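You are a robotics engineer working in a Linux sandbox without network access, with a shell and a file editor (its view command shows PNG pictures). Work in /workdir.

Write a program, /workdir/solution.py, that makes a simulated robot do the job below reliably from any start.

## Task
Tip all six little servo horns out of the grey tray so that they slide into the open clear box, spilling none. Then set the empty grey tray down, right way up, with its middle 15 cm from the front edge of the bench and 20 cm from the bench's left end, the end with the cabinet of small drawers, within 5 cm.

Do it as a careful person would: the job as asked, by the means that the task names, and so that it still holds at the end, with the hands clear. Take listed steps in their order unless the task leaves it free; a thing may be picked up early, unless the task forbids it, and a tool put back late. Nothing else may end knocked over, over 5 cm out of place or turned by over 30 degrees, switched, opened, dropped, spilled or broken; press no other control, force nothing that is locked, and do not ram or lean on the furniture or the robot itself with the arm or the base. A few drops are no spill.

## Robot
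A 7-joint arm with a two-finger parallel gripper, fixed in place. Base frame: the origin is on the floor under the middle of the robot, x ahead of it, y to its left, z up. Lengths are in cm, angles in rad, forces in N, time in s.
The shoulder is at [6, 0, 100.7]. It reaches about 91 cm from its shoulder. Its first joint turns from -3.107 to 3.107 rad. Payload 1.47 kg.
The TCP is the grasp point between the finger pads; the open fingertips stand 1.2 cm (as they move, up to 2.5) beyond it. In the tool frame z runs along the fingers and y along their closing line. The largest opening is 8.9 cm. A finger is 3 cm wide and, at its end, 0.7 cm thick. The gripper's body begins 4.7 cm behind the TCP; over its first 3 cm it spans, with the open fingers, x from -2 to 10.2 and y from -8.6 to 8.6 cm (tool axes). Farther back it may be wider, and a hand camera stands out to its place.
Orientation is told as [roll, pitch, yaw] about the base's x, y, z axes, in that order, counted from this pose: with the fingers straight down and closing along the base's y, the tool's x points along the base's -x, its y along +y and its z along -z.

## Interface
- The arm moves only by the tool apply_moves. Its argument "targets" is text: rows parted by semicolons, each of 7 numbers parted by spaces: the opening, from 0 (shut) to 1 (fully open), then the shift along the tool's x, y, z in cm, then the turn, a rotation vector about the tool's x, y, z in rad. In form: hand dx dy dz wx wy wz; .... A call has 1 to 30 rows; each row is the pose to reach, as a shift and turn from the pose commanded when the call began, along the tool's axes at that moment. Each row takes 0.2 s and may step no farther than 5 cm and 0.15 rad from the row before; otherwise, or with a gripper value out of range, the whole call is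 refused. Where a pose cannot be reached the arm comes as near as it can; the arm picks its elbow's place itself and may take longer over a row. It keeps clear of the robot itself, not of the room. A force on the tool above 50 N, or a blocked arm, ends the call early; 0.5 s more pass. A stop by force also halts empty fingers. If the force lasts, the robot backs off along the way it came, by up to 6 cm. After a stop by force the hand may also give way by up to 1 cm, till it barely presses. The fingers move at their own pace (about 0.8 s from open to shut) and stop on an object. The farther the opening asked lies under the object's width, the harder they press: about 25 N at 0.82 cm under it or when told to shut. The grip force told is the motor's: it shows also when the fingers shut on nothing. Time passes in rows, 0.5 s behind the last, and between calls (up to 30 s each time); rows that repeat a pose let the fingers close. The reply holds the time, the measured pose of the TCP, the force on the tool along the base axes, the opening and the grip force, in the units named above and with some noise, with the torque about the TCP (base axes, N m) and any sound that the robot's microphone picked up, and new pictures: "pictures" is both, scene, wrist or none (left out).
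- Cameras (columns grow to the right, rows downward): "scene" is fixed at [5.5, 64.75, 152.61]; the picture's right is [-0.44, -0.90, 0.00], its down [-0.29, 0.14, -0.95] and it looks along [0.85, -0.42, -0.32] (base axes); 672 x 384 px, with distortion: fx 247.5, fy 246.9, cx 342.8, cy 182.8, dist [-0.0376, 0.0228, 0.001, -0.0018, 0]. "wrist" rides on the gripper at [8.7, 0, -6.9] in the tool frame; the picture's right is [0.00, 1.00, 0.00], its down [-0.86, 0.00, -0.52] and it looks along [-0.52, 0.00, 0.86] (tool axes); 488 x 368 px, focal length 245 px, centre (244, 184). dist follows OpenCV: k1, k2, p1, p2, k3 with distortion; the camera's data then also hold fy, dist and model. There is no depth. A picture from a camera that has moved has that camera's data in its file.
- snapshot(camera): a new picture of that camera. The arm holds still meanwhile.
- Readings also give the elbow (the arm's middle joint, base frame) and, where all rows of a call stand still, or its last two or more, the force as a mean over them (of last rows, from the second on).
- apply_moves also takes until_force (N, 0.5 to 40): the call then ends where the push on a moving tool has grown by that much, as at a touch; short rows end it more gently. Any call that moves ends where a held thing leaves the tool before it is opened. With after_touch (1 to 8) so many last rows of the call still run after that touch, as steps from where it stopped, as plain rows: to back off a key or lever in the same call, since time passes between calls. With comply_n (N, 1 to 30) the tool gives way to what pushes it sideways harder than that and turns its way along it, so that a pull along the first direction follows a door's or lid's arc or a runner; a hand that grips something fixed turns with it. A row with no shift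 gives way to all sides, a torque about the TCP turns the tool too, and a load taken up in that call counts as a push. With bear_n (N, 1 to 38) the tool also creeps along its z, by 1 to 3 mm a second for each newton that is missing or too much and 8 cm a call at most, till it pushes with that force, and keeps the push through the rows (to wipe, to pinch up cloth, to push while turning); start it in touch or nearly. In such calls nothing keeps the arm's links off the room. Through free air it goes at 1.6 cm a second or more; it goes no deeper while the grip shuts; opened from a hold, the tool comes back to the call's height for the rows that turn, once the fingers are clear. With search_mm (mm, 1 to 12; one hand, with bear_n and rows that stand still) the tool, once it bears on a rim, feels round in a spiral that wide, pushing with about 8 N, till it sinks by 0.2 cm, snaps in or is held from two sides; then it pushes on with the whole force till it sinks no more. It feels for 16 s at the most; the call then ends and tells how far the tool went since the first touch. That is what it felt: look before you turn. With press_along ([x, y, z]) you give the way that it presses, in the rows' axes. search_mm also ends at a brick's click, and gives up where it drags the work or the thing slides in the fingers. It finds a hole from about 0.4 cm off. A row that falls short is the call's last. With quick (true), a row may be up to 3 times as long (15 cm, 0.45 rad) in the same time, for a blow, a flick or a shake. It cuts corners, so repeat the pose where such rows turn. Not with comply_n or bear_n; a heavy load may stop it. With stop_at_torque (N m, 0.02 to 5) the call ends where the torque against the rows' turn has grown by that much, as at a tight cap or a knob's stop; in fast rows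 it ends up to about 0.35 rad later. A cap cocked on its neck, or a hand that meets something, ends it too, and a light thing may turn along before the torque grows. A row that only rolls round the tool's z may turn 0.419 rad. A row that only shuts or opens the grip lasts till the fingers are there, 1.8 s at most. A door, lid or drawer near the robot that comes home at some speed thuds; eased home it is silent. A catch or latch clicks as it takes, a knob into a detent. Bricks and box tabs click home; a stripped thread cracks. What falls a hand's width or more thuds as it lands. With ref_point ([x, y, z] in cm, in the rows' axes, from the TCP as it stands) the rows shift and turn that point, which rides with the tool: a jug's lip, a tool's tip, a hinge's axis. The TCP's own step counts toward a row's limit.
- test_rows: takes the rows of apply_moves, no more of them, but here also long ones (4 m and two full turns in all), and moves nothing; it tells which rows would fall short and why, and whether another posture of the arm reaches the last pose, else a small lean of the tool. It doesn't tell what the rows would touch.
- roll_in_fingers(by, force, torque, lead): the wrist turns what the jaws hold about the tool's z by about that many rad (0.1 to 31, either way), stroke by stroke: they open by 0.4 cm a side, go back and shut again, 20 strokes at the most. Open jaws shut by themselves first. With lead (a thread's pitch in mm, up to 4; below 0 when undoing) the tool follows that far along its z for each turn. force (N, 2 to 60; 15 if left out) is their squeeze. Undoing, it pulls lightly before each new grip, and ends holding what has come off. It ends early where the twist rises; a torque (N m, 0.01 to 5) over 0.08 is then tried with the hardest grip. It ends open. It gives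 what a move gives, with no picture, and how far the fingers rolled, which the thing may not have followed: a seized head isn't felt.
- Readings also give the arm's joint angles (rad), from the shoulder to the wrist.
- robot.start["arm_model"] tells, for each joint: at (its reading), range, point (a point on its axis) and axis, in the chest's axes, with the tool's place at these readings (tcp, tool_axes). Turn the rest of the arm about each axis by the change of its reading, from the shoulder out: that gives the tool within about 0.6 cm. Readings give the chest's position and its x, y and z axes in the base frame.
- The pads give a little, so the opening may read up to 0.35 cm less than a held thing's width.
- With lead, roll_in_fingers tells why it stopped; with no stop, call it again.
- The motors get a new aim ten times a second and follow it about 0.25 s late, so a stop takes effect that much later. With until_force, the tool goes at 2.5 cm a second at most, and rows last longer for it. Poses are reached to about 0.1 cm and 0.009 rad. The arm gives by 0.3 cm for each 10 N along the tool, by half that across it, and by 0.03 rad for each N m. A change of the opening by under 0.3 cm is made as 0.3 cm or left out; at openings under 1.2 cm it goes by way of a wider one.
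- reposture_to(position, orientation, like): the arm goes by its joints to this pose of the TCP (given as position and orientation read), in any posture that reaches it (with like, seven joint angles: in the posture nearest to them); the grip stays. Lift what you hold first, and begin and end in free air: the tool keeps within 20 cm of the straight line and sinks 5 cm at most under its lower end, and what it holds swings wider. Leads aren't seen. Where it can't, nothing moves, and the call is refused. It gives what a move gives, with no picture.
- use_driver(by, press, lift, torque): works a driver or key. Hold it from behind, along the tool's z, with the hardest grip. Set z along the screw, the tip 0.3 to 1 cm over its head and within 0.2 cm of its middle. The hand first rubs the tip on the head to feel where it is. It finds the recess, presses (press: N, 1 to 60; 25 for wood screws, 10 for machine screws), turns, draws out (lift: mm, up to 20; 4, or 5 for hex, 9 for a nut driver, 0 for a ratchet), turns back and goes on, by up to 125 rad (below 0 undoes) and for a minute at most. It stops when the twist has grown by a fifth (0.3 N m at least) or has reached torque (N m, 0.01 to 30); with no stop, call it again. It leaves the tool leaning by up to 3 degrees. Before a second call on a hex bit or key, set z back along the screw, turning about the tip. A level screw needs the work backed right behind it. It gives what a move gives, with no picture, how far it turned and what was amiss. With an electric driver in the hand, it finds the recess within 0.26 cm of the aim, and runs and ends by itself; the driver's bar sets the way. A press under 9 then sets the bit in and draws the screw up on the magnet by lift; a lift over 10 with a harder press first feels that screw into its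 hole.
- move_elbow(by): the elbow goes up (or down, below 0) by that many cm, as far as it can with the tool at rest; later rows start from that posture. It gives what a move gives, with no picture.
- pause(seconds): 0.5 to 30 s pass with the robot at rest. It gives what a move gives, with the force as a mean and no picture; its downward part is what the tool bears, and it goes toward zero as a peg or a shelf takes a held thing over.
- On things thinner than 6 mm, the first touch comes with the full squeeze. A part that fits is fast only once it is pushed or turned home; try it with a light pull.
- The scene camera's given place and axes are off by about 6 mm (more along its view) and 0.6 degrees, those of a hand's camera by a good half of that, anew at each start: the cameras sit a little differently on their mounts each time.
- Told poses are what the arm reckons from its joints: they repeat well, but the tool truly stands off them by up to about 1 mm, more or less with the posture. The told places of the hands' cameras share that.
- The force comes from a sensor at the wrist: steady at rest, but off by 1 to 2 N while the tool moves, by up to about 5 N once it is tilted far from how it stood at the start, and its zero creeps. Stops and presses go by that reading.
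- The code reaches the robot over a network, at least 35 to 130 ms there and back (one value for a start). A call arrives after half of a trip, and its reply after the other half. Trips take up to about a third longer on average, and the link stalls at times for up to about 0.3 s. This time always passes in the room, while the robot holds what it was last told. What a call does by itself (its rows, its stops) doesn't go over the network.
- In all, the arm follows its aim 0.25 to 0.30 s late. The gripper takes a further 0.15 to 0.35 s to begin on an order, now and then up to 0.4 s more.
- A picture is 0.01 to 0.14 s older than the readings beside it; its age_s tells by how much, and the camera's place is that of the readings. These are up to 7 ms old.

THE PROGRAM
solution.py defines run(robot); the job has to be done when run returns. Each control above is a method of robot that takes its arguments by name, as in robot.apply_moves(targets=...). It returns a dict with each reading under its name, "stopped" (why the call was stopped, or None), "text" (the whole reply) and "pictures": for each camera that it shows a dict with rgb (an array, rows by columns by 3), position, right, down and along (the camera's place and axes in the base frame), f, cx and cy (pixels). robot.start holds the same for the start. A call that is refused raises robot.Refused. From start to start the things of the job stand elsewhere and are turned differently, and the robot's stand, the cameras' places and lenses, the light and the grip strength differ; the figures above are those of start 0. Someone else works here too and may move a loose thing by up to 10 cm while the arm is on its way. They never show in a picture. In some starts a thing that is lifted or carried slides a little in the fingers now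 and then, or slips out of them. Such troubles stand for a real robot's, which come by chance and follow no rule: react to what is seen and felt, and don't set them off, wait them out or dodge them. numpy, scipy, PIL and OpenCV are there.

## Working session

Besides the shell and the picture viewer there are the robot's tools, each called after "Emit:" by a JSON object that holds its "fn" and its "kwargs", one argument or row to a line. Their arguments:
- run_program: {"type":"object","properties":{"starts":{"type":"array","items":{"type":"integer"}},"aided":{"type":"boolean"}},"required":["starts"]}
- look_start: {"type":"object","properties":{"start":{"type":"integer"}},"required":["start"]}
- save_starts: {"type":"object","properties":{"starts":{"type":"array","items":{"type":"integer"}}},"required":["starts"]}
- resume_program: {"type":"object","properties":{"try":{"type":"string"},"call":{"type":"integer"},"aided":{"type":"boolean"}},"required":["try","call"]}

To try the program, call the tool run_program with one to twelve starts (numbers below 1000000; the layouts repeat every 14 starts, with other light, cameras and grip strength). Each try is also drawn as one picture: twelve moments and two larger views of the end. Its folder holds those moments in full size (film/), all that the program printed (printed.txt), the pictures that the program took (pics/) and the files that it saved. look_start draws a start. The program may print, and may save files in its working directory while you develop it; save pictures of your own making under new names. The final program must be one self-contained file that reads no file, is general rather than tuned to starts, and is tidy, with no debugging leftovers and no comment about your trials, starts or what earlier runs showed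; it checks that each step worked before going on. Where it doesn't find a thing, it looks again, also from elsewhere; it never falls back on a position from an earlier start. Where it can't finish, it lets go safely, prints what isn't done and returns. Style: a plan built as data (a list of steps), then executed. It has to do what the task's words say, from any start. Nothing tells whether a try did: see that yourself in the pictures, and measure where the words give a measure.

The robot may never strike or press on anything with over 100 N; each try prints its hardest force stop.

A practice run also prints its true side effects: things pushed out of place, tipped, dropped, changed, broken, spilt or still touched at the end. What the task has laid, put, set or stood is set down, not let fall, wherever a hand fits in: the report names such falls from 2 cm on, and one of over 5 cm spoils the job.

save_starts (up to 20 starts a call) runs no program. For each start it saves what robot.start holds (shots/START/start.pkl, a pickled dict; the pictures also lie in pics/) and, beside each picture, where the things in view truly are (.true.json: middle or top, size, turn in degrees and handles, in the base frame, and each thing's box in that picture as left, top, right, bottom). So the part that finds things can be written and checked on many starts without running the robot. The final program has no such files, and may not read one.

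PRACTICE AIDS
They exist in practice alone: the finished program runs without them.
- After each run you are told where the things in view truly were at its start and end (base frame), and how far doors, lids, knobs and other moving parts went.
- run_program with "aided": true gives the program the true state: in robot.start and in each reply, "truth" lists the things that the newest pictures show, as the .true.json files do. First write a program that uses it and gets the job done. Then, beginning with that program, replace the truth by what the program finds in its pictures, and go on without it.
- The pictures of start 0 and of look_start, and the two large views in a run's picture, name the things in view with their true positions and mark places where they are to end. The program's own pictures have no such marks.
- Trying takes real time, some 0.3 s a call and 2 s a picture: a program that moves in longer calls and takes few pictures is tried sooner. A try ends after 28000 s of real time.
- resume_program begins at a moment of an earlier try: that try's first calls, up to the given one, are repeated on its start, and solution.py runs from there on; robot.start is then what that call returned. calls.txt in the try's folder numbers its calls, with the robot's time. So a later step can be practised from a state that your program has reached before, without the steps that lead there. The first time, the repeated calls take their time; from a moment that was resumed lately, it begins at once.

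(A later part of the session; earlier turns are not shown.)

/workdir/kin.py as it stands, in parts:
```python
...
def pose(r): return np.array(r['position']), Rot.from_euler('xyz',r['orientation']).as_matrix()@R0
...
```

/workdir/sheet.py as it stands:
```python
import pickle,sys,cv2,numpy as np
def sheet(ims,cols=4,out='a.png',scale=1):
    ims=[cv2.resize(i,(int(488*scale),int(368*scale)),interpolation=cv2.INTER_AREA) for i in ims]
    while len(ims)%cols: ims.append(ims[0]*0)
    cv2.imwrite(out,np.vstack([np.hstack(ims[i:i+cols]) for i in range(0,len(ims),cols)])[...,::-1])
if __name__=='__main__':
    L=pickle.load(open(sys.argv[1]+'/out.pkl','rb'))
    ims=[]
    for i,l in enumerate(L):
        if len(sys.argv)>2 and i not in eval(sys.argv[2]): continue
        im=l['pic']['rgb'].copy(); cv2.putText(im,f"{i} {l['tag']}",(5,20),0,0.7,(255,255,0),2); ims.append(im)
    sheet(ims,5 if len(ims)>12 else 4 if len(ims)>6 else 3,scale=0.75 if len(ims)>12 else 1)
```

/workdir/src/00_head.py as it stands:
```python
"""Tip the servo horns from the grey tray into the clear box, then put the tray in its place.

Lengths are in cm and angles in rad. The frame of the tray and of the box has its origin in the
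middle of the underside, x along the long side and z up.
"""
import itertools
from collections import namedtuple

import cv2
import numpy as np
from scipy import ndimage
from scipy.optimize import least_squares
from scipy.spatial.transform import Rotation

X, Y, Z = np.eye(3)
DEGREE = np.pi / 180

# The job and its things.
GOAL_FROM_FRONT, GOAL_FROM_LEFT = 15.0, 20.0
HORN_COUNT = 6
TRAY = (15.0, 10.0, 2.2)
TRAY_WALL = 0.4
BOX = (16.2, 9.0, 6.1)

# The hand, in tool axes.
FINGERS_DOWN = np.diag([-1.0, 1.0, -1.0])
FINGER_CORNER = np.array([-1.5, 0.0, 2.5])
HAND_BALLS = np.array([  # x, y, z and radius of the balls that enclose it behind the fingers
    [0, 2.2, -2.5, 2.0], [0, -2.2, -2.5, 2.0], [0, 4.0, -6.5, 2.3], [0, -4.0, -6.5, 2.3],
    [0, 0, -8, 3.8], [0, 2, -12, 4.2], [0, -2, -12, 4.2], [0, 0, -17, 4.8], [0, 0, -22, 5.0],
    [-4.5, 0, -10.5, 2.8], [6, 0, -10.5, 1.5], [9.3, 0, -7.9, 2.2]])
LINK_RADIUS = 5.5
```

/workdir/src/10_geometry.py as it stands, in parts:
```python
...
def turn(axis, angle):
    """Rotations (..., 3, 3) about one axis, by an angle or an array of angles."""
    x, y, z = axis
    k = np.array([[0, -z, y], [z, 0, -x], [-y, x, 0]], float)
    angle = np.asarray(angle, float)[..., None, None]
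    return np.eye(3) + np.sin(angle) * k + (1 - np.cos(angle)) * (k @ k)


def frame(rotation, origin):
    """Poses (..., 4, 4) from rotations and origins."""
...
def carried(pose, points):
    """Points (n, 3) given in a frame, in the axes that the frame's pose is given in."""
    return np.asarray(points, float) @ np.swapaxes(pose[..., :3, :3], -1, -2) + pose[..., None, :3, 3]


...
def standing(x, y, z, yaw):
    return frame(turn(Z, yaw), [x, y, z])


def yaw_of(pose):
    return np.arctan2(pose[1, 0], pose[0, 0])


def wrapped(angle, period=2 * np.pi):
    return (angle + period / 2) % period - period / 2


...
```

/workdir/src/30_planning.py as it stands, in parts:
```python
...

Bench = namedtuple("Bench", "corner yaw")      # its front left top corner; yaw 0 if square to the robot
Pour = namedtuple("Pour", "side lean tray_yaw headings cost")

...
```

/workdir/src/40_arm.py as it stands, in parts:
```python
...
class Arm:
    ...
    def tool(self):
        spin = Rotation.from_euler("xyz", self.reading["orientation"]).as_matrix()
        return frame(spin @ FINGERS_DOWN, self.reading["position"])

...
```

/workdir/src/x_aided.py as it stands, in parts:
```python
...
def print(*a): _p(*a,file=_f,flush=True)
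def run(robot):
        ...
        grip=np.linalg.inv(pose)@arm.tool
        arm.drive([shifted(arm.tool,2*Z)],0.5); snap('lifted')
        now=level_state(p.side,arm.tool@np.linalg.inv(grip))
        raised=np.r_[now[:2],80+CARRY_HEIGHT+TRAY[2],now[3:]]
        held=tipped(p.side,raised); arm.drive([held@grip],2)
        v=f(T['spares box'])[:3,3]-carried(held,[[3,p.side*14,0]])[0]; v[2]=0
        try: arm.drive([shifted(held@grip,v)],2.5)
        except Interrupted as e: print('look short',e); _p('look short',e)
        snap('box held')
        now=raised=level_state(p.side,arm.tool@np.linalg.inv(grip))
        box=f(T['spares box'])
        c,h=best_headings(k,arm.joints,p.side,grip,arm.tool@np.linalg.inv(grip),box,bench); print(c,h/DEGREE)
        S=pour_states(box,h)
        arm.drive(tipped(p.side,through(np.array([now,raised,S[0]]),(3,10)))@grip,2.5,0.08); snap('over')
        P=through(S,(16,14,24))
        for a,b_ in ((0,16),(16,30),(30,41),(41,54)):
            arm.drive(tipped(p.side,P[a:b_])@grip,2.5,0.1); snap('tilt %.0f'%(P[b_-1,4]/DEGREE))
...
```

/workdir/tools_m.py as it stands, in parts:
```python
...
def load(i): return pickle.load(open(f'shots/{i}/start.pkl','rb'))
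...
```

View /workdir/a.png

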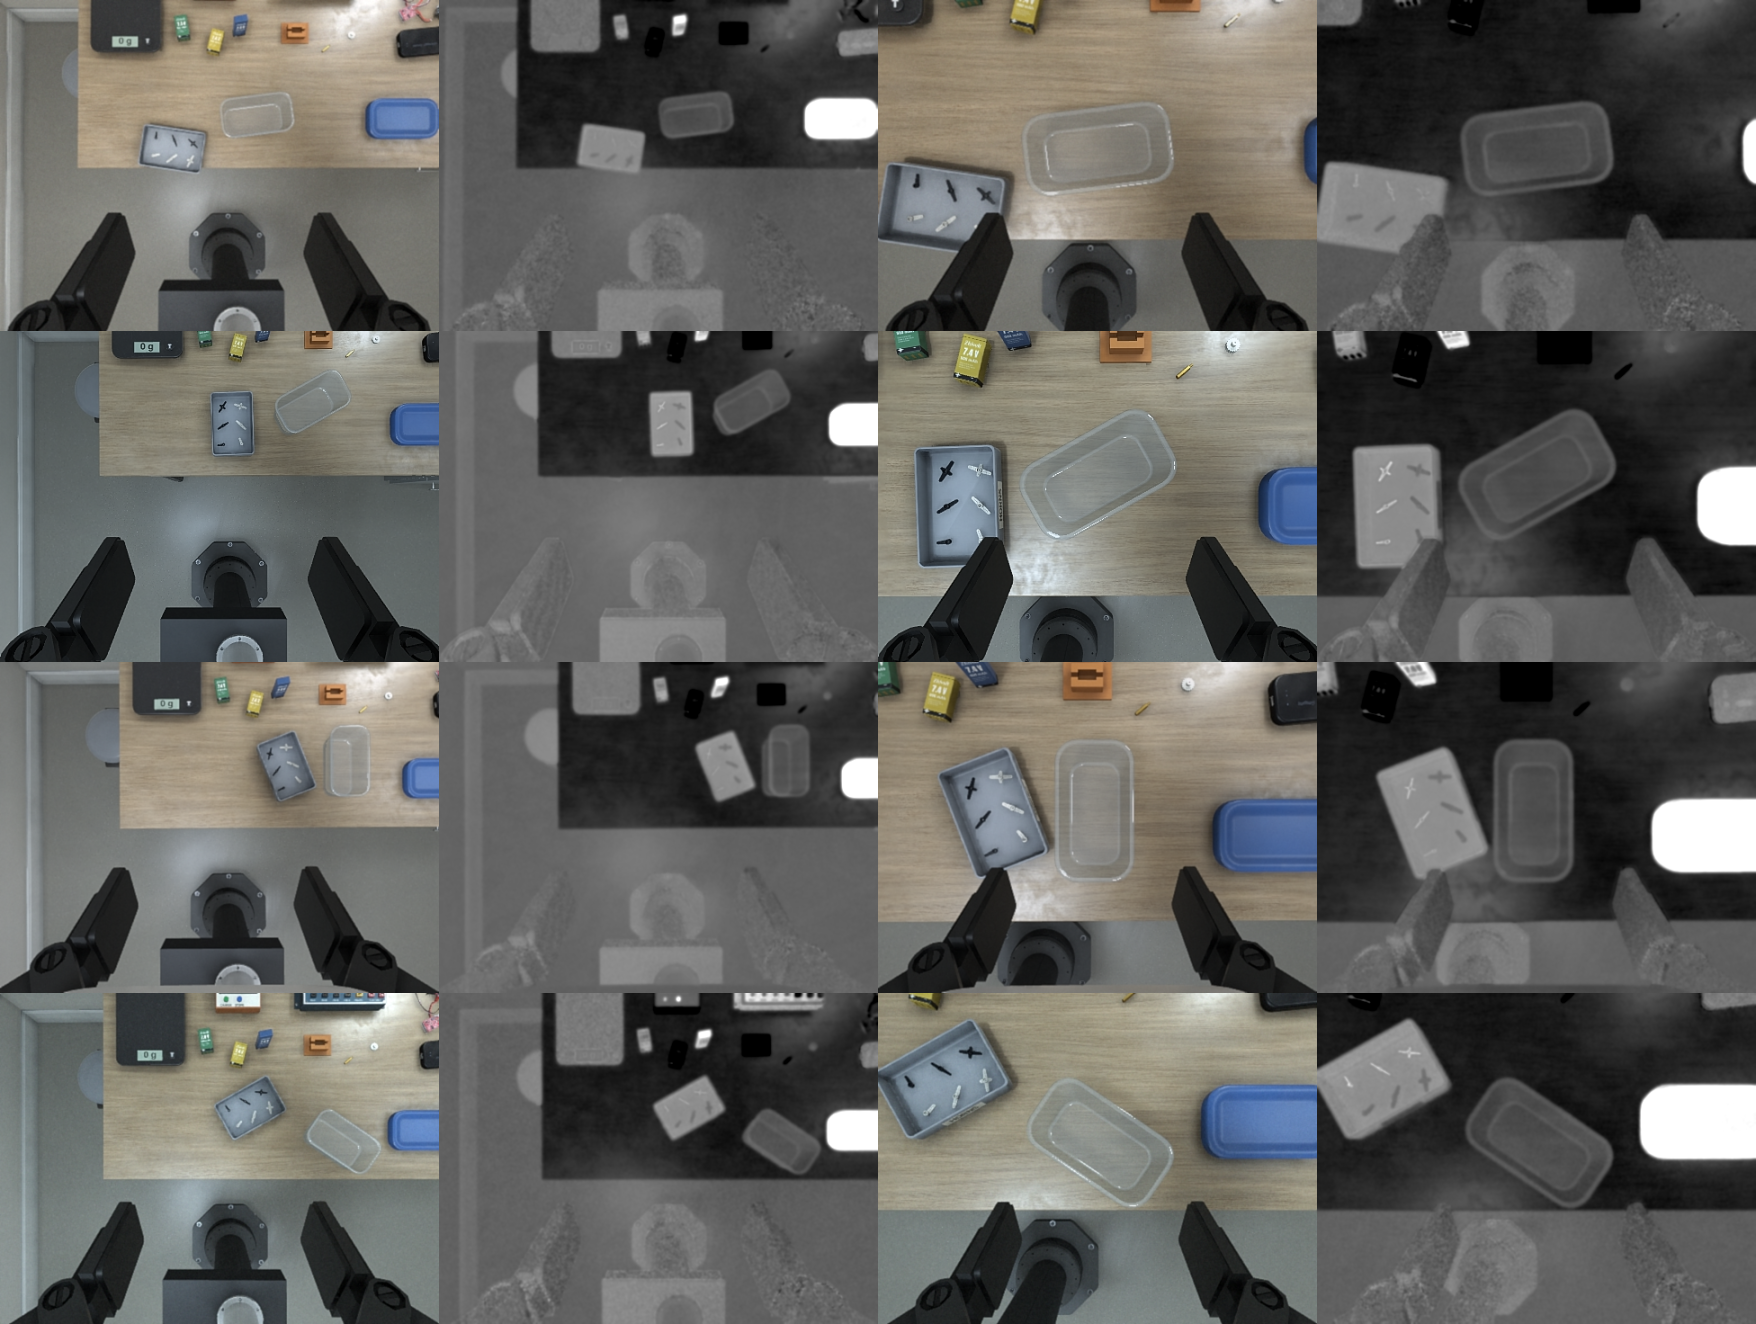

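```bash
cd /workdir; cat > src/20_vision.py <<'E'
# ---------------------------------------------------------------- vision

Kind = namedtuple("Kind", "name size rounding taper blue spread")   # blue: how much bluer than the wood
TRAY_KIND = Kind("grey tray", TRAY, 0.7, 0.0, 0.35, 0.17)
BOX_KIND = Kind("clear box", BOX, 2.4, 0.8, 0.16, 0.13)
Bench = namedtuple("Bench", "corner yaw")   # its front left top corner; yaw 0 if square to the robot
Sighting = namedtuple("Sighting", "pose score")


class View:
    """A picture of the hand's camera, as maps of log blueness and log brightness."""

    def __init__(self, picture, tool, mount_error=np.zeros(3)):
        axes = np.column_stack([picture[name] for name in ("right", "down", "along")])
        self.camera = frame(axes, picture["position"] + tool[:3, :3] @ mount_error)
        self.tool = tool
        self.focal = picture["f"]
        self.centre = np.array([picture["cx"], picture["cy"]]) - 0.5
        rgb = cv2.GaussianBlur(picture["rgb"].astype(np.float32), (0, 0), 1.0) + 8
        self.blue = np.log(rgb[..., 2] / rgb[..., 0])
        self.light = np.log(rgb.mean(axis=2))
        fingers = np.zeros(self.blue.shape, np.uint8)
        cv2.fillPoly(fingers, [self.pixels(carried(tool, FINGERS_OUTLINE)).astype(np.int32)], 1)
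        self.blue[fingers > 0] = self.light[fingers > 0] = np.nan

    def pixels(self, points):
        local = (points - self.camera[:3, 3]) @ self.camera[:3, :3]
        return self.centre + self.focal * local[..., :2] / np.maximum(local[..., 2:], 1e-3)

    def at(self, channel, points):
        """The values of a map at points of the room; nan where these aren't seen."""
        place = self.pixels(points)
        return ndimage.map_coordinates(channel, [place[..., 1], place[..., 0]], order=1, cval=np.nan)


def grid(*ranges):
    return np.stack(np.meshgrid(*ranges, indexing="ij"), axis=-1)


def level_grid(middle, half_x, half_y, step):
    return middle + grid(np.arange(-half_x, half_x, step), np.arange(-half_y, half_y, step), [0.0])[:, :, 0]


def outline(kind, spacing):
    """Points round a thing's rim, at height 0, and their outward normals."""
    half = np.array(kind.size[:2]) / 2 - kind.rounding
    points, normals = [], []
    for quarter in range(4):
        spin = turn(Z, quarter * np.pi / 2)
        out, along = half[quarter % 2], half[1 - quarter % 2]
        for across in np.linspace(-along, along, int(2 * along / spacing) + 2):
            points.append(spin @ [out, across, 0])
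            normals.append(spin @ X)
        points.append(spin @ [out, along, 0])
        normals.append(spin @ turn(Z, np.pi / 4) @ X)
    return np.array(points) + kind.rounding * np.array(normals), np.array(normals)


def mean_seen(values, least=0.7):
    """The mean along the last axis; a share of at least least counts, seen or not."""
    seen = np.isfinite(values).sum(axis=-1)
    return np.nansum(values, axis=-1) / np.maximum(seen, least * values.shape[-1])


def silhouette_score(view, wood, kind, poses, band):
    """From 0 to 1: how well a thing at these poses stands out from the wood, band cm to each side."""
    rim, normals = outline(kind, max(2.5 * band, 0.6))
    top, foot = rim + kind.size[2] * Z, rim - kind.taper * normals
    inside, outside = (np.minimum(*(view.at(view.blue, carried(poses, edge + way * band * normals))
                                    for edge in (top, foot))) - wood for way in (-1, 1))
    likeness = np.exp(-((inside - kind.blue) / kind.spread) ** 4)
    return mean_seen(likeness * np.tanh(1.5 * (inside - outside) / kind.blue))


def climb(score, values, steps, halvings):
    """Climb to the nearest top of score(values (n, k)); gives the values and their score."""
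    values, steps = np.array(values, float), np.array(steps, float)
    moves = np.array(list(itertools.product(*[(0, -1, 1) if step else (0,) for step in steps])))
    for _ in range(60):
        scores = score(values + moves * steps)
        best = scores.argmax()
        values = values + moves[best] * steps
        if best == 0:
            if not halvings:
                break
            halvings, steps = halvings - 1, steps / 2
    return values, scores[best]


def upright(values):
    return frame(turn(Z, values[..., 3]), values[..., :3])


def refine(view, wood, kind, pose, free_height=False):
    """Fit an upright thing to the picture, from a pose within a cm or two of it."""
    values = np.r_[pose[:3, 3], yaw_of(pose)]
    finest = 1.8 * np.linalg.norm(view.camera[:3, 3] - values[:3]) / view.focal
    for band, halvings in ((1.0, 0), (max(0.5, finest), 0), (finest, 3)):
        steps = band * np.array([0.5, 0.5, free_height, 0.07])
        values, score = climb(lambda v: silhouette_score(view, wood, kind, upright(v), band), values, steps, halvings)
    return Sighting(upright(values), score)


def search(view, wood, kind, middle, half_x, half_y):
    """The best match for an upright thing within a level rectangle."""
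    values = grid(np.arange(-half_x, half_x + 1, 1.5), np.arange(-half_y, half_y + 1, 1.5), [0.0],
                  np.arange(0, 180, 15) * DEGREE).reshape(-1, 4) + np.r_[middle, 0]
    scores = np.concatenate([silhouette_score(view, wood, kind, upright(part), 1.2)
                             for part in np.array_split(values, len(values) // 4000 + 1)])
    sightings = []
    for _ in range(4):
        best = values[scores.argmax()]
        sightings.append(refine(view, wood, kind, upright(best)))
        scores[(np.linalg.norm(values[:, :2] - best[:2], axis=1) < 3)
               & (np.abs(wrapped(values[:, 3] - best[3], np.pi)) < 0.5)] = -1
    return max(sightings, key=lambda sighting: sighting.score)


def wood_blueness(view):
    """The bench top is the least blue of the large surfaces."""
    seen = view.blue[np.isfinite(view.blue)]
    return float(np.median(seen[seen < np.percentile(seen, 12) + 0.06]))


def bench_height(views, wood):
    """The height at which two pictures of the bench's grain agree best, and how well they do."""
    middle = (views[0].camera[:3, 3] + views[1].camera[:3, 3]) / 2

    def agreement(height):
        points = level_grid(np.r_[middle[:2] + [10, 0], height], 25, 35, 0.3)
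        grains, bare = [], True
        for view in views:
            light = view.at(view.light, points)
            bare = bare & ndimage.binary_erosion(view.at(view.blue, points) < wood + 0.08, iterations=4)
            light = np.nan_to_num(light)
            grains.append(np.clip(light - ndimage.gaussian_filter(light, 2), -0.03, 0.03))
        return np.corrcoef(grains[0][bare], grains[1][bare])[0, 1] if bare.sum() > 2000 else 0.0

    heights = np.arange(middle[2] - 75, middle[2] - 30, 0.5)
    scores = np.array([agreement(height) for height in heights])
    return heights[scores.argmax()], scores.max()


def edge_line(along, across):
    """Slope and offset of the line that most points lie on, and how many they are."""
    slopes = np.linspace(-0.4, 0.4, 81)
    offsets = across - slopes[:, None] * along
    near = np.abs(offsets - np.median(offsets, axis=1, keepdims=True)) < 0.6
    near = near[near.sum(axis=1).argmax()]
    return (*np.polyfit(along[near], across[near], 1), near.sum())


def find_bench(view, wood, height):
    """The bench's front left corner, from its two edges; None unless both are in the picture."""
    step = 0.4
    points = level_grid(np.r_[view.camera[:2, 3], height], 45, 60, step)
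    blue = view.at(view.blue, points) - wood
    parts, count = ndimage.label(ndimage.binary_opening(blue < 0.085, iterations=2))
    if not count:
        return None
    top = parts == 1 + np.bincount(parts.ravel())[1:].argmax()
    seen = np.isfinite(blue)
    rows, columns = top.argmax(axis=0), top.shape[1] - 1 - top[:, ::-1].argmax(axis=1)
    front = [points[r, c] for c, r in enumerate(rows) if r > 3 and seen[r - 4, c]]
    left = [points[r, c] for r, c in enumerate(columns) if c + 4 < top.shape[1] and seen[r, c + 4]]
    if min(len(front), len(left)) < 15 / step:
        return None
    front, left = np.array(front), np.array(left)
    lean, ahead, on_front = edge_line(front[:, 1], front[:, 0])
    skew, aside, on_left = edge_line(left[:, 0], left[:, 1])
    if min(on_front, on_left) < 15 / step or abs(lean + skew) > 0.08:
        return None
    corner = np.linalg.solve([[1, -lean], [-skew, 1]], [ahead, aside])
    return Bench(np.r_[corner, height], -np.arctan(lean))
E
python3 - <<'E'
s=open('/workdir/src/00_head.py').read()
s=s.replace("HAND_BALLS =","""FINGERS_OUTLINE = [[1.7, side * y, z] for side in (1, -1)  # as the camera sees them when nearly shut
                   for y, z in [(1.9, 2.9), (2.6, -0.3), (3.2, -2.2), (6.5, -4.2)][::side]]
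CAMERA_PLACE = np.array([8.7, 0.0, -6.9])
CAMERA_LEAN = 0.545
HAND_BALLS =""")
open('/workdir/src/00_head.py','w').write(s)
s=open('/workdir/src/30_planning.py').read()
s=s.replace('''Bench = namedtuple("Bench", "corner yaw")      # its front left top corner; yaw 0 if square to the robot\n''','')
open('/workdir/src/30_planning.py','w').write(s)
E
cat > t_vis.py <<'E'
import glob,time,sys,pickle
for f in ['00_head','10_geometry','20_vision']: exec(open(f'src/{f}.py').read())
np.set_printoptions(precision=2,suppress=True,linewidth=170)
def err(s,t):
    return '%5.2f %5.2f %5.2f %4.1f (%.2f)'%(*(s.pose[:3,3]-[*t['centre'][:2],80]),wrapped(yaw_of(s.pose)-t['yaw']*DEGREE,np.pi)/DEGREE,s.score)
if __name__=='__main__':
  for d in sorted(glob.glob('runs/004_start*')):
    try: L=pickle.load(open(d+'/out.pkl','rb'))
    except Exception: continue
    T={t['name']:t for t in L[0]['truth']}; V=[View(l['pic'],l['tool']) for l in L]
    t0=time.time(); wood=wood_blueness(V[0]); h,a=bench_height(V[:2],wood); t1=time.time()
    b=find_bench(V[0],wood,h); bt=T['workbench front strip']['top']
    print(d[-7:],'h',round(h,2),round(a,2),'corner',b.corner[:2]-[bt[0]-12.5,bt[1]+90],round(b.yaw,3),'t',round(t1-t0,1))
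    for kind,name,idx in ((TRAY_KIND,'horn tray',(3,4,5)),(BOX_KIND,'spares box',(2,))):
        t0=time.time(); s=search(V[0],wood,kind,b.corner+[20,-50,0],20,50); t1=time.time()
        print('   ',err(s,T[name]),'|',' | '.join(err(refine(V[i],wood,kind,s.pose,True),T[name]) for i in idx),round(t1-t0,1))
E
python3 t_vis.py
```

```text
_start1 h 80.54 0.82 corner [0.7  0.01] -0.001 t 0.6
     0.20  0.34  0.54  0.4 (0.84) |  0.05  0.24  0.27  0.2 (0.80) |  0.14  0.10  0.19  0.7 (0.73) |  0.04  0.19  0.30  0.1 (0.74) 0.2
     0.43  0.31  0.54  1.3 (0.78) |  0.08  0.18  0.34  0.5 (0.91) 0.1
start11 h 79.92 0.79 corner [ 0.45 -0.16] -0.01 t 0.6
    -0.18 -0.12 -0.08  0.6 (0.81) | -0.20  0.07  0.18  0.3 (0.81) | -0.20  0.02  0.12  0.2 (0.68) | -0.15  0.05  0.01  0.1 (0.73) 0.2
    -0.33 -0.48 -0.08 -0.5 (0.57) | -0.19  0.08  0.09 -0.0 (0.89) 0.1
start12 h 79.99 0.8 corner [-0.25  0.17] 0.001 t 0.6
    -0.33  0.17 -0.01  0.6 (0.69) | -0.29  0.08  0.20  0.4 (0.76) |  0.14  0.32  0.07 -0.1 (0.62) |  0.74 -0.56 -1.09 -0.1 (0.53) 0.2
    -0.50  0.07 -0.01  0.2 (0.90) | -0.30  0.03  0.18 -0.0 (0.90) 0.1
_start2 h 81.01 0.83 corner [ 0.35 -0.84] 0.001 t 0.7
     0.33 -0.12  1.01  0.0 (0.86) |  0.23 -0.08  0.65 -0.2 (0.81) |  0.08 -0.01  0.69 -0.4 (0.74) |  0.04 -0.01  0.67 -0.3 (0.76) 0.2
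     0.39 -0.15  1.01 -0.5 (0.84) |  0.18 -0.09  0.64  0.9 (0.88) 0.1
_start3 h 80.52 0.82 corner [ 0.81 -0.44] 0.0 t 0.6
     0.33  0.46  0.52  0.2 (0.82) |  0.22  0.23 -0.24  0.4 (0.83) |  0.34 -0.20 -0.21 -0.0 (0.76) |  0.32 -0.18 -0.21 -0.0 (0.78) 0.2
     0.25  0.68  0.52 -0.2 (0.82) |  0.09  0.20 -0.18  0.2 (0.92) 0.1
_start4 h 79.96 0.83 corner [ 0.39 -0.59] -0.004 t 0.6
    -0.07 -0.35 -0.04 -0.1 (0.84) | -0.01 -0.19 -0.04  0.1 (0.82) | -0.16  0.08  0.12  0.1 (0.72) | -0.14  0.03  0.03  0.1 (0.72) 0.2
     0.14 -0.46 -0.04 -0.5 (0.70) | -0.03 -0.23 -0.07  0.6 (0.90) 0.1
_start5 h 79.51 0.87 corner [ 0.38 -0.  ] -0.001 t 0.6
    -0.06  0.45 -0.49  0.7 (0.77) | -0.09  0.27 -0.84  0.5 (0.81) |  2.31 -0.33 -3.85  0.7 (0.54) |  0.23  0.32 -0.89  0.8 (0.69) 0.2
    -0.03  0.59 -0.49  0.5 (0.78) | -0.22  0.26 -0.76  0.0 (0.93) 0.1
_start6 h 80.44 0.85 corner [-0.05 -0.29] -0.002 t 0.6
    -0.40 -0.11  0.44  0.0 (0.79) | -0.36 -0.19  0.52  0.0 (0.79) |  0.05  0.41  0.33 -0.1 (0.57) |  0.10  0.46  0.38 -0.1 (0.60) 0.2
    -0.33 -0.21  0.44  1.3 (0.78) | -0.40 -0.15  0.36  0.7 (0.87) 0.1Traceback (most recent call last):
  File "/workdir/t_vis.py", line 13, in <module>
    print(d[-7:],'h',round(h,2),round(a,2),'corner',b.corner[:2]-[bt[0]-12.5,bt[1]+90],round(b.yaw,3),'t',round(t1-t0,1))
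                                                    ^^^^^^^^
AttributeError: 'NoneType' object has no attribute 'corner'
```

```bash
cd /workdir; cat >> src/20_vision.py <<'E'


def rim_score(view, poses, band):
    """From 0 to 1: how well the tray's pale rim shows at these poses, before any background."""
    rim, normals = outline(TRAY_KIND, max(2.5 * band, 0.4))
    rim = rim + TRAY[2] * Z

    def step(channel, inner, outer):
        return (view.at(channel, carried(poses, rim + inner * normals))
                - view.at(channel, carried(poses, rim + outer * normals)))

    outer_edge = np.hypot(step(view.blue, -band, band) / 0.15, step(view.light, -band, band) / 0.5)
    inner_edge = step(view.light, min(band - TRAY_WALL, -TRAY_WALL / 2), -TRAY_WALL - band) / 0.2
    return mean_seen(0.7 * np.tanh(outer_edge) + 0.3 * np.tanh(inner_edge), least=0.5)


def find_in_hand(view, grip):
    """The tray's pose in the fingers, which let it slide and turn only in the plane of their pads."""
    pinch = carried(grip, [FINGER_CORNER])[0] + Z
    expected = view.tool @ np.linalg.inv(grip)

    def poses(values):
        spin = turn(Y, values[..., 3]) @ turn(X, values[..., 4])
        return expected @ frame(spin, pinch + values[..., :3] - spin @ pinch)

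    values = grid(np.arange(-1.8, 1.9, 0.3), [0.0], np.arange(-1.8, 1.0, 0.3),
                  np.arange(-36, 37, 3) * DEGREE, [0.0]).reshape(-1, 5)
    scores = rim_score(view, poses(values), 0.3)
    fits = []
    for guess in values[np.argsort(-scores)[:6]]:
        guess, _ = climb(lambda v: rim_score(view, poses(v), 0.2), guess, [0.1, 0.1, 0.1, 0.02, 0], 0)
        fits.append(climb(lambda v: rim_score(view, poses(v), 0.12), guess, [0.06, 0.06, 0.06, 0.01, 0], 1))
    best, score = max(fits, key=lambda fit: fit[1])
    return Sighting(poses(best), score)
E
cat > t_hand.py <<'E'
import glob,time,sys,pickle
for f in ['00_head','10_geometry','20_vision','30_planning']: exec(open(f'src/{f}.py').read())
from sheet import sheet
np.set_printoptions(precision=2,suppress=True,linewidth=170)
def draw(l,v,pose,kind=TRAY_KIND):
    im=l['pic']['rgb'].copy(); im[np.isnan(v.blue)]//=2; im[np.isnan(v.blue),2]+=60
    for u in v.pixels(carried(pose,outline(kind,0.5)[0]+kind.size[2]*Z)): cv2.circle(im,(int(round(u[0])),int(round(u[1]))),1,(255,0,0),-1)
    return im
if __name__=='__main__':
  ims=[]
  for d in sorted(glob.glob('runs/004_start*')):
    try: L=pickle.load(open(d+'/out.pkl','rb'))
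    except Exception: continue
    g=[l for l in L if l['tag']=='gripped'][0]; t=[t for t in g['truth'] if t['name']=='horn tray'][0]
    tray=standing(*t['centre'][:2],80,t['yaw']*DEGREE)
    if tray[:3,0]@g['tool'][:3,2]<0: tray=tray@frame(turn(Z,np.pi),[0,0,0])
    grip=np.linalg.inv(tray)@g['tool']; e0=None; out=[]
    for l in L[[l['tag'] for l in L].index('gripped'):]:
        t=[t for t in l['truth'] if t['name']=='horn tray']
        if not t or 'dist' in l['pic'] or l['tag'] in('done','box end'): continue
        v=View(l['pic'],l['tool'],-e0 if e0 is not None else np.zeros(3)); t0=time.time(); s=find_in_hand(v,grip)
        e=l['tool'][:3,:3].T@(carried(s.pose,[[0,0,1.1]])[0]-t[0]['centre'])
        if e0 is None: e0=e; out.append(f'e0 {e}')
        else: out.append('%.2f/%.0f(%.2f)'%(np.linalg.norm(e),np.arccos(s.pose[2,2])/DEGREE-t[0]['tilt'],s.score))
        if d[-2:] in('t6','t5') and l['tag'] in('box held','tilt 85','tilt 130'): ims.append(draw(l,v,s.pose))
    print(d[-7:],*out,round(time.time()-t0,2))
  L=pickle.load(open('runs/004_start7/out.pkl','rb')); v=View(L[0]['pic'],L[0]['tool']); ims.append(draw(L[0],v,np.eye(4)))
  w=wood_blueness(v); print(w,bench_height([v,View(L[1]['pic'],L[1]['tool'])],w))
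  L=pickle.load(open('runs/004_start5/out.pkl','rb')); v=View(L[4]['pic'],L[4]['tool']); ims.append(draw(L[4],v,standing(65,-11.7,80,21*DEGREE)))
  sheet(ims,4,scale=0.9)
E
python3 t_hand.py
```

```text
_start1 e0 [ 0.34 -0.2  -0.26] 0.01/0(0.91) 0.14/0(0.89) 0.06/0(0.85) 0.22
start11 e0 [-0.05  0.   -0.24] 0.13/0(0.93) 0.10/0(0.91) 0.09/0(0.85) 0.20/0(0.78) 0.31/0(0.75) 0.33/0(0.79) 0.24/-0(0.84) 0.15/0(0.86) 0.11/-0(0.93) 39.33/19(0.19) 0.23
start12 e0 [-0.03  0.03 -0.37] 0.11/1(0.84) 6.56/17(0.30) 0.36
_start2 e0 [ 0.5  -0.06 -0.53] 0.04/0(0.90) 0.05/0(0.90) 0.05/-0(0.88) 0.17/1(0.85) 0.12/0(0.79) 0.27/0(0.77) 0.20/-0(0.79) 0.09/0(0.88) 0.03/0(0.91) 0.21
_start3 e0 [ 0.13 -0.06  0.2 ] 0.08/0(0.91) 0.08/0(0.89) 0.13/-1(0.86) 0.30/-1(0.81) 0.30/0(0.81) 0.25/-1(0.76) 0.20/-1(0.80) 0.14/0(0.85) 12.68/21(0.22) 0.25
_start4 e0 [ 0.01  0.14 -0.19] 0.13/0(0.91) 0.13/0(0.86) 0.06/0(0.88) 0.08/0(0.85) 0.15/0(0.78) 0.26/-1(0.73) 0.19/-0(0.81) 0.17/0(0.88) 0.11/-1(0.91) 0.22
_start5 e0 [-0.4  -0.36  0.48] 0.08/1(0.88) 0.19/1(0.85) 0.18/1(0.81) 0.39/2(0.80) 0.37/1(0.75) 0.23/2(0.72) 0.33/1(0.82) 0.25/1(0.81) 0.13/1(0.89) 0.22
_start6 e0 [-0.01  0.16 -0.62] 0.09/0(0.89) 0.03/-0(0.75) 0.09/-0(0.79) 0.10/1(0.80) 0.16/0(0.75) 0.20/0(0.72) 0.19/-0(0.76) 0.05/1(0.80) 0.07/0(0.89) 0.2
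_start7 e0 [-0.42  0.04  0.33] 0.06/0(0.91) 0.07/1(0.90) 0.13/-0(0.79) 0.21/0(0.83) 0.29/1(0.78) 0.31/1(0.77) 0.38/0(0.80) 0.11/1(0.76) 0.17/-0(0.93) 0.21
_start8 e0 [-0.52 -0.47 -0.08] 0.05/0(0.92) 0.05/-1(0.89) 0.11/0(0.81) 0.13/0(0.89) 0.20/0(0.80) 0.20/0(0.85) 0.17/-1(0.85) 0.05/0(0.81) 0.03/-1(0.93) 0.23
_start9 e0 [ 0.21  0.   -0.3 ] 0.04/0(0.95) 0.08/1(0.93) 0.13/1(0.86) 0.13/1(0.84) 0.10/0(0.75) 0.30/-0(0.75) 0.27/0(0.81) 0.16/0(0.86) 0.10/1(0.95) 0.19
-0.17121420800685883 (np.float64(80.025), np.float64(0.7757670822780844))
```

View /workdir/a.png

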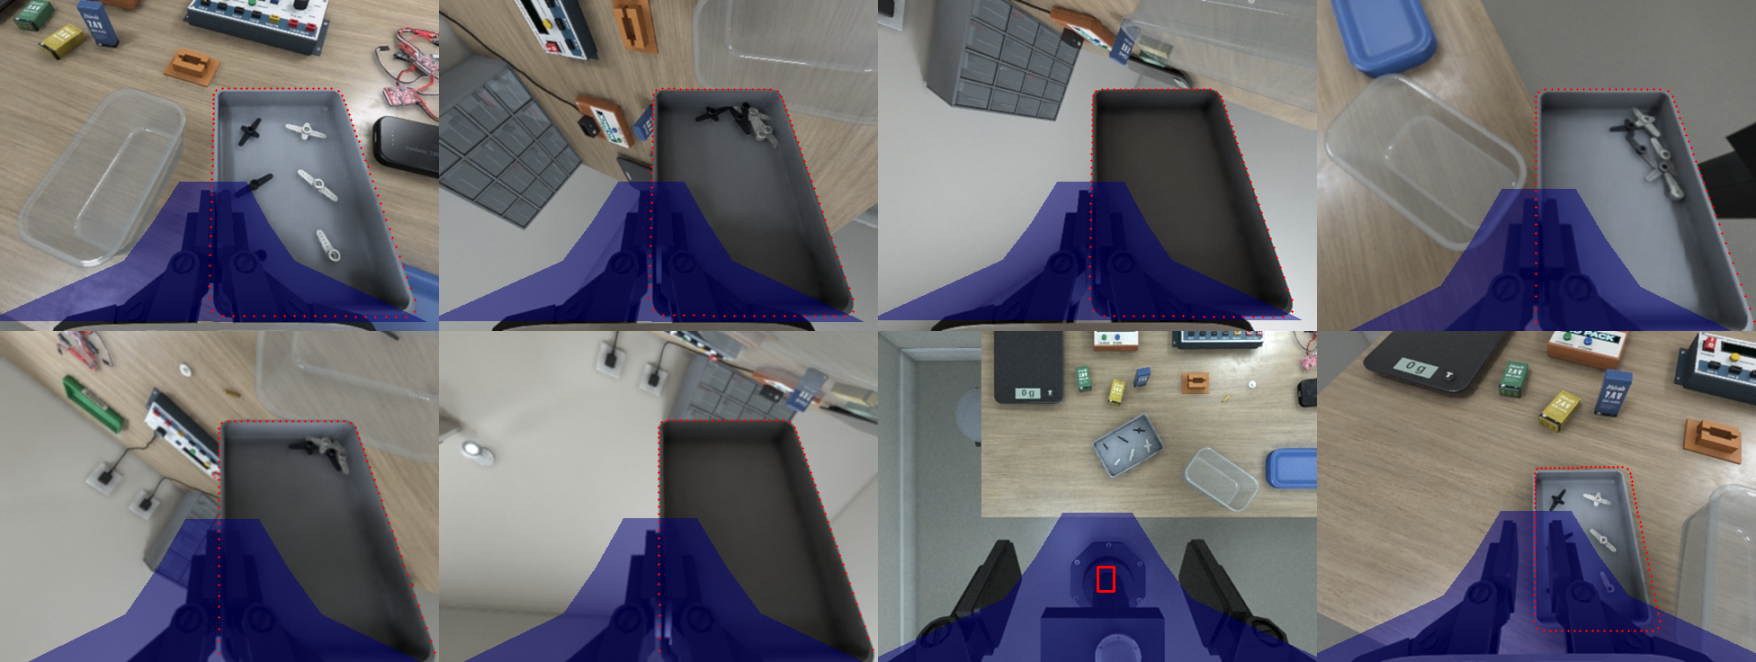

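```bash
cd /workdir; cat >> src/20_vision.py <<'E'


def horn_spots(view, tray):
    """Points (n, 3) in the tray's frame, one a square mm, at which a black or a white horn shows."""
    half = np.array(TRAY[:2]) / 2 - TRAY_WALL
    points = level_grid(0.6 * Z, *(half - 0.15), 0.1)
    room = carried(tray, points)
    light, blue = view.at(view.light, room), view.at(view.blue, room)
    eye = carried(np.linalg.inv(tray), [view.camera[:3, 3]])[0]
    at_rim = points + (eye - points) * (TRAY[2] - 0.6) / (eye[2] - 0.6)
    seen = np.isfinite(light) & np.all(np.abs(at_rim[..., :2]) < half - 0.25, axis=-1)
    if not seen.any():
        return points[seen]
    light = np.where(seen, light, np.median(light[seen]))
    above_floor = light - ndimage.median_filter(light, 25)
    spots = (above_floor < -0.6) | ((above_floor > 0.1) & (blue < np.median(blue[seen]) - 0.09))
    parts, count = ndimage.label(spots & seen)
    return points[(parts > 0) & (np.bincount(parts.ravel()) >= 20)[parts]]
E
python3 - <<'E'
s=open('/workdir/src/00_head.py').read()
s=s.replace("(6.5, -4.2)]","(6.5, -4.0), (9.0, -5.5)]")
open('/workdir/src/00_head.py','w').write(s)
E
cat > t_horn.py <<'E'
from t_hand import *
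ims=[]
for d in sorted(glob.glob('runs/004_start*')):
    try: L=pickle.load(open(d+'/out.pkl','rb'))
    except Exception: continue
    V0=View(L[0]['pic'],L[0]['tool']); wood=wood_blueness(V0)
    g=[l for l in L if l['tag']=='gripped'][0]; t=[t for t in g['truth'] if t['name']=='horn tray'][0]
    tray=standing(*t['centre'][:2],80,t['yaw']*DEGREE)
    if tray[:3,0]@g['tool'][:3,2]<0: tray=tray@frame(turn(Z,np.pi),[0,0,0])
    grip=np.linalg.inv(tray)@g['tool']; out=[]
    for l in L:
        if l['tag'] not in('tray','over','tilt 50','tilt 85','tilt 130','back','pre set'): continue
        v=View(l['pic'],l['tool'])
        pose=refine(v,wood,TRAY_KIND,tray,True).pose if l['tag']=='tray' else find_in_hand(v,grip).pose
        P=horn_spots(v,pose); out.append((l['tag'],len(P)))
        if d[-2:] in('t6','t5') and l['tag'] in('tray','over','tilt 85','back'):
            im=l['pic']['rgb'].copy()
            for u in v.pixels(carried(pose,P)).round().astype(int): im[u[1],u[0]]=(255,0,0)
            ims.append(im)
    print(d[-7:],out)
sheet(ims,4,scale=0.9)
L=pickle.load(open('runs/004_start7/out.pkl','rb')); v=View(L[0]['pic'],L[0]['tool'])
_e=edge_line
import t_hand
def e2(a,b):
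    r=_e(a,b); print(len(a),r); return r
t_hand.edge_line=e2
print(find_bench(v,wood_blueness(v),80))
E
python3 t_horn.py
```

```text
_start1 [('tray', 528)]
start11 [('tray', 414), ('over', 623), ('tilt 50', 411), ('tilt 85', 307), ('tilt 130', 0), ('back', 65), ('pre set', 25)]
start12 [('tray', 512)]
_start2 [('tray', 596), ('over', 486), ('tilt 50', 554), ('tilt 85', 319), ('tilt 130', 0), ('back', 21), ('pre set', 0)]
_start3 [('tray', 592), ('over', 643), ('tilt 50', 250), ('tilt 85', 255), ('tilt 130', 0), ('back', 0)]
_start4 [('tray', 581), ('over', 422), ('tilt 50', 412), ('tilt 85', 309), ('tilt 130', 0), ('back', 28), ('pre set', 0)]
_start5 [('tray', 499), ('over', 615), ('tilt 50', 358), ('tilt 85', 243), ('tilt 130', 0), ('back', 0), ('pre set', 0)]
_start6 [('tray', 293), ('over', 357), ('tilt 50', 333), ('tilt 85', 140), ('tilt 130', 0), ('back', 0), ('pre set', 0)]
_start7 [('tray', 627), ('over', 462), ('tilt 50', 464), ('tilt 85', 161), ('tilt 130', 0), ('back', 0), ('pre set', 23)]
_start8 [('tray', 505), ('over', 528), ('tilt 50', 392), ('tilt 85', 350), ('tilt 130', 0), ('back', 0), ('pre set', 0)]
_start9 [('tray', 496), ('over', 690), ('tilt 50', 288), ('tilt 85', 90), ('tilt 130', 0), ('back', 0), ('pre set', 23)]
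182 (np.float64(-0.19052484959327165), np.float64(50.60873703994388), np.int64(41))
116 (np.float64(0.0009193819485229163), np.float64(33.83868402826966), np.int64(114))
None
```

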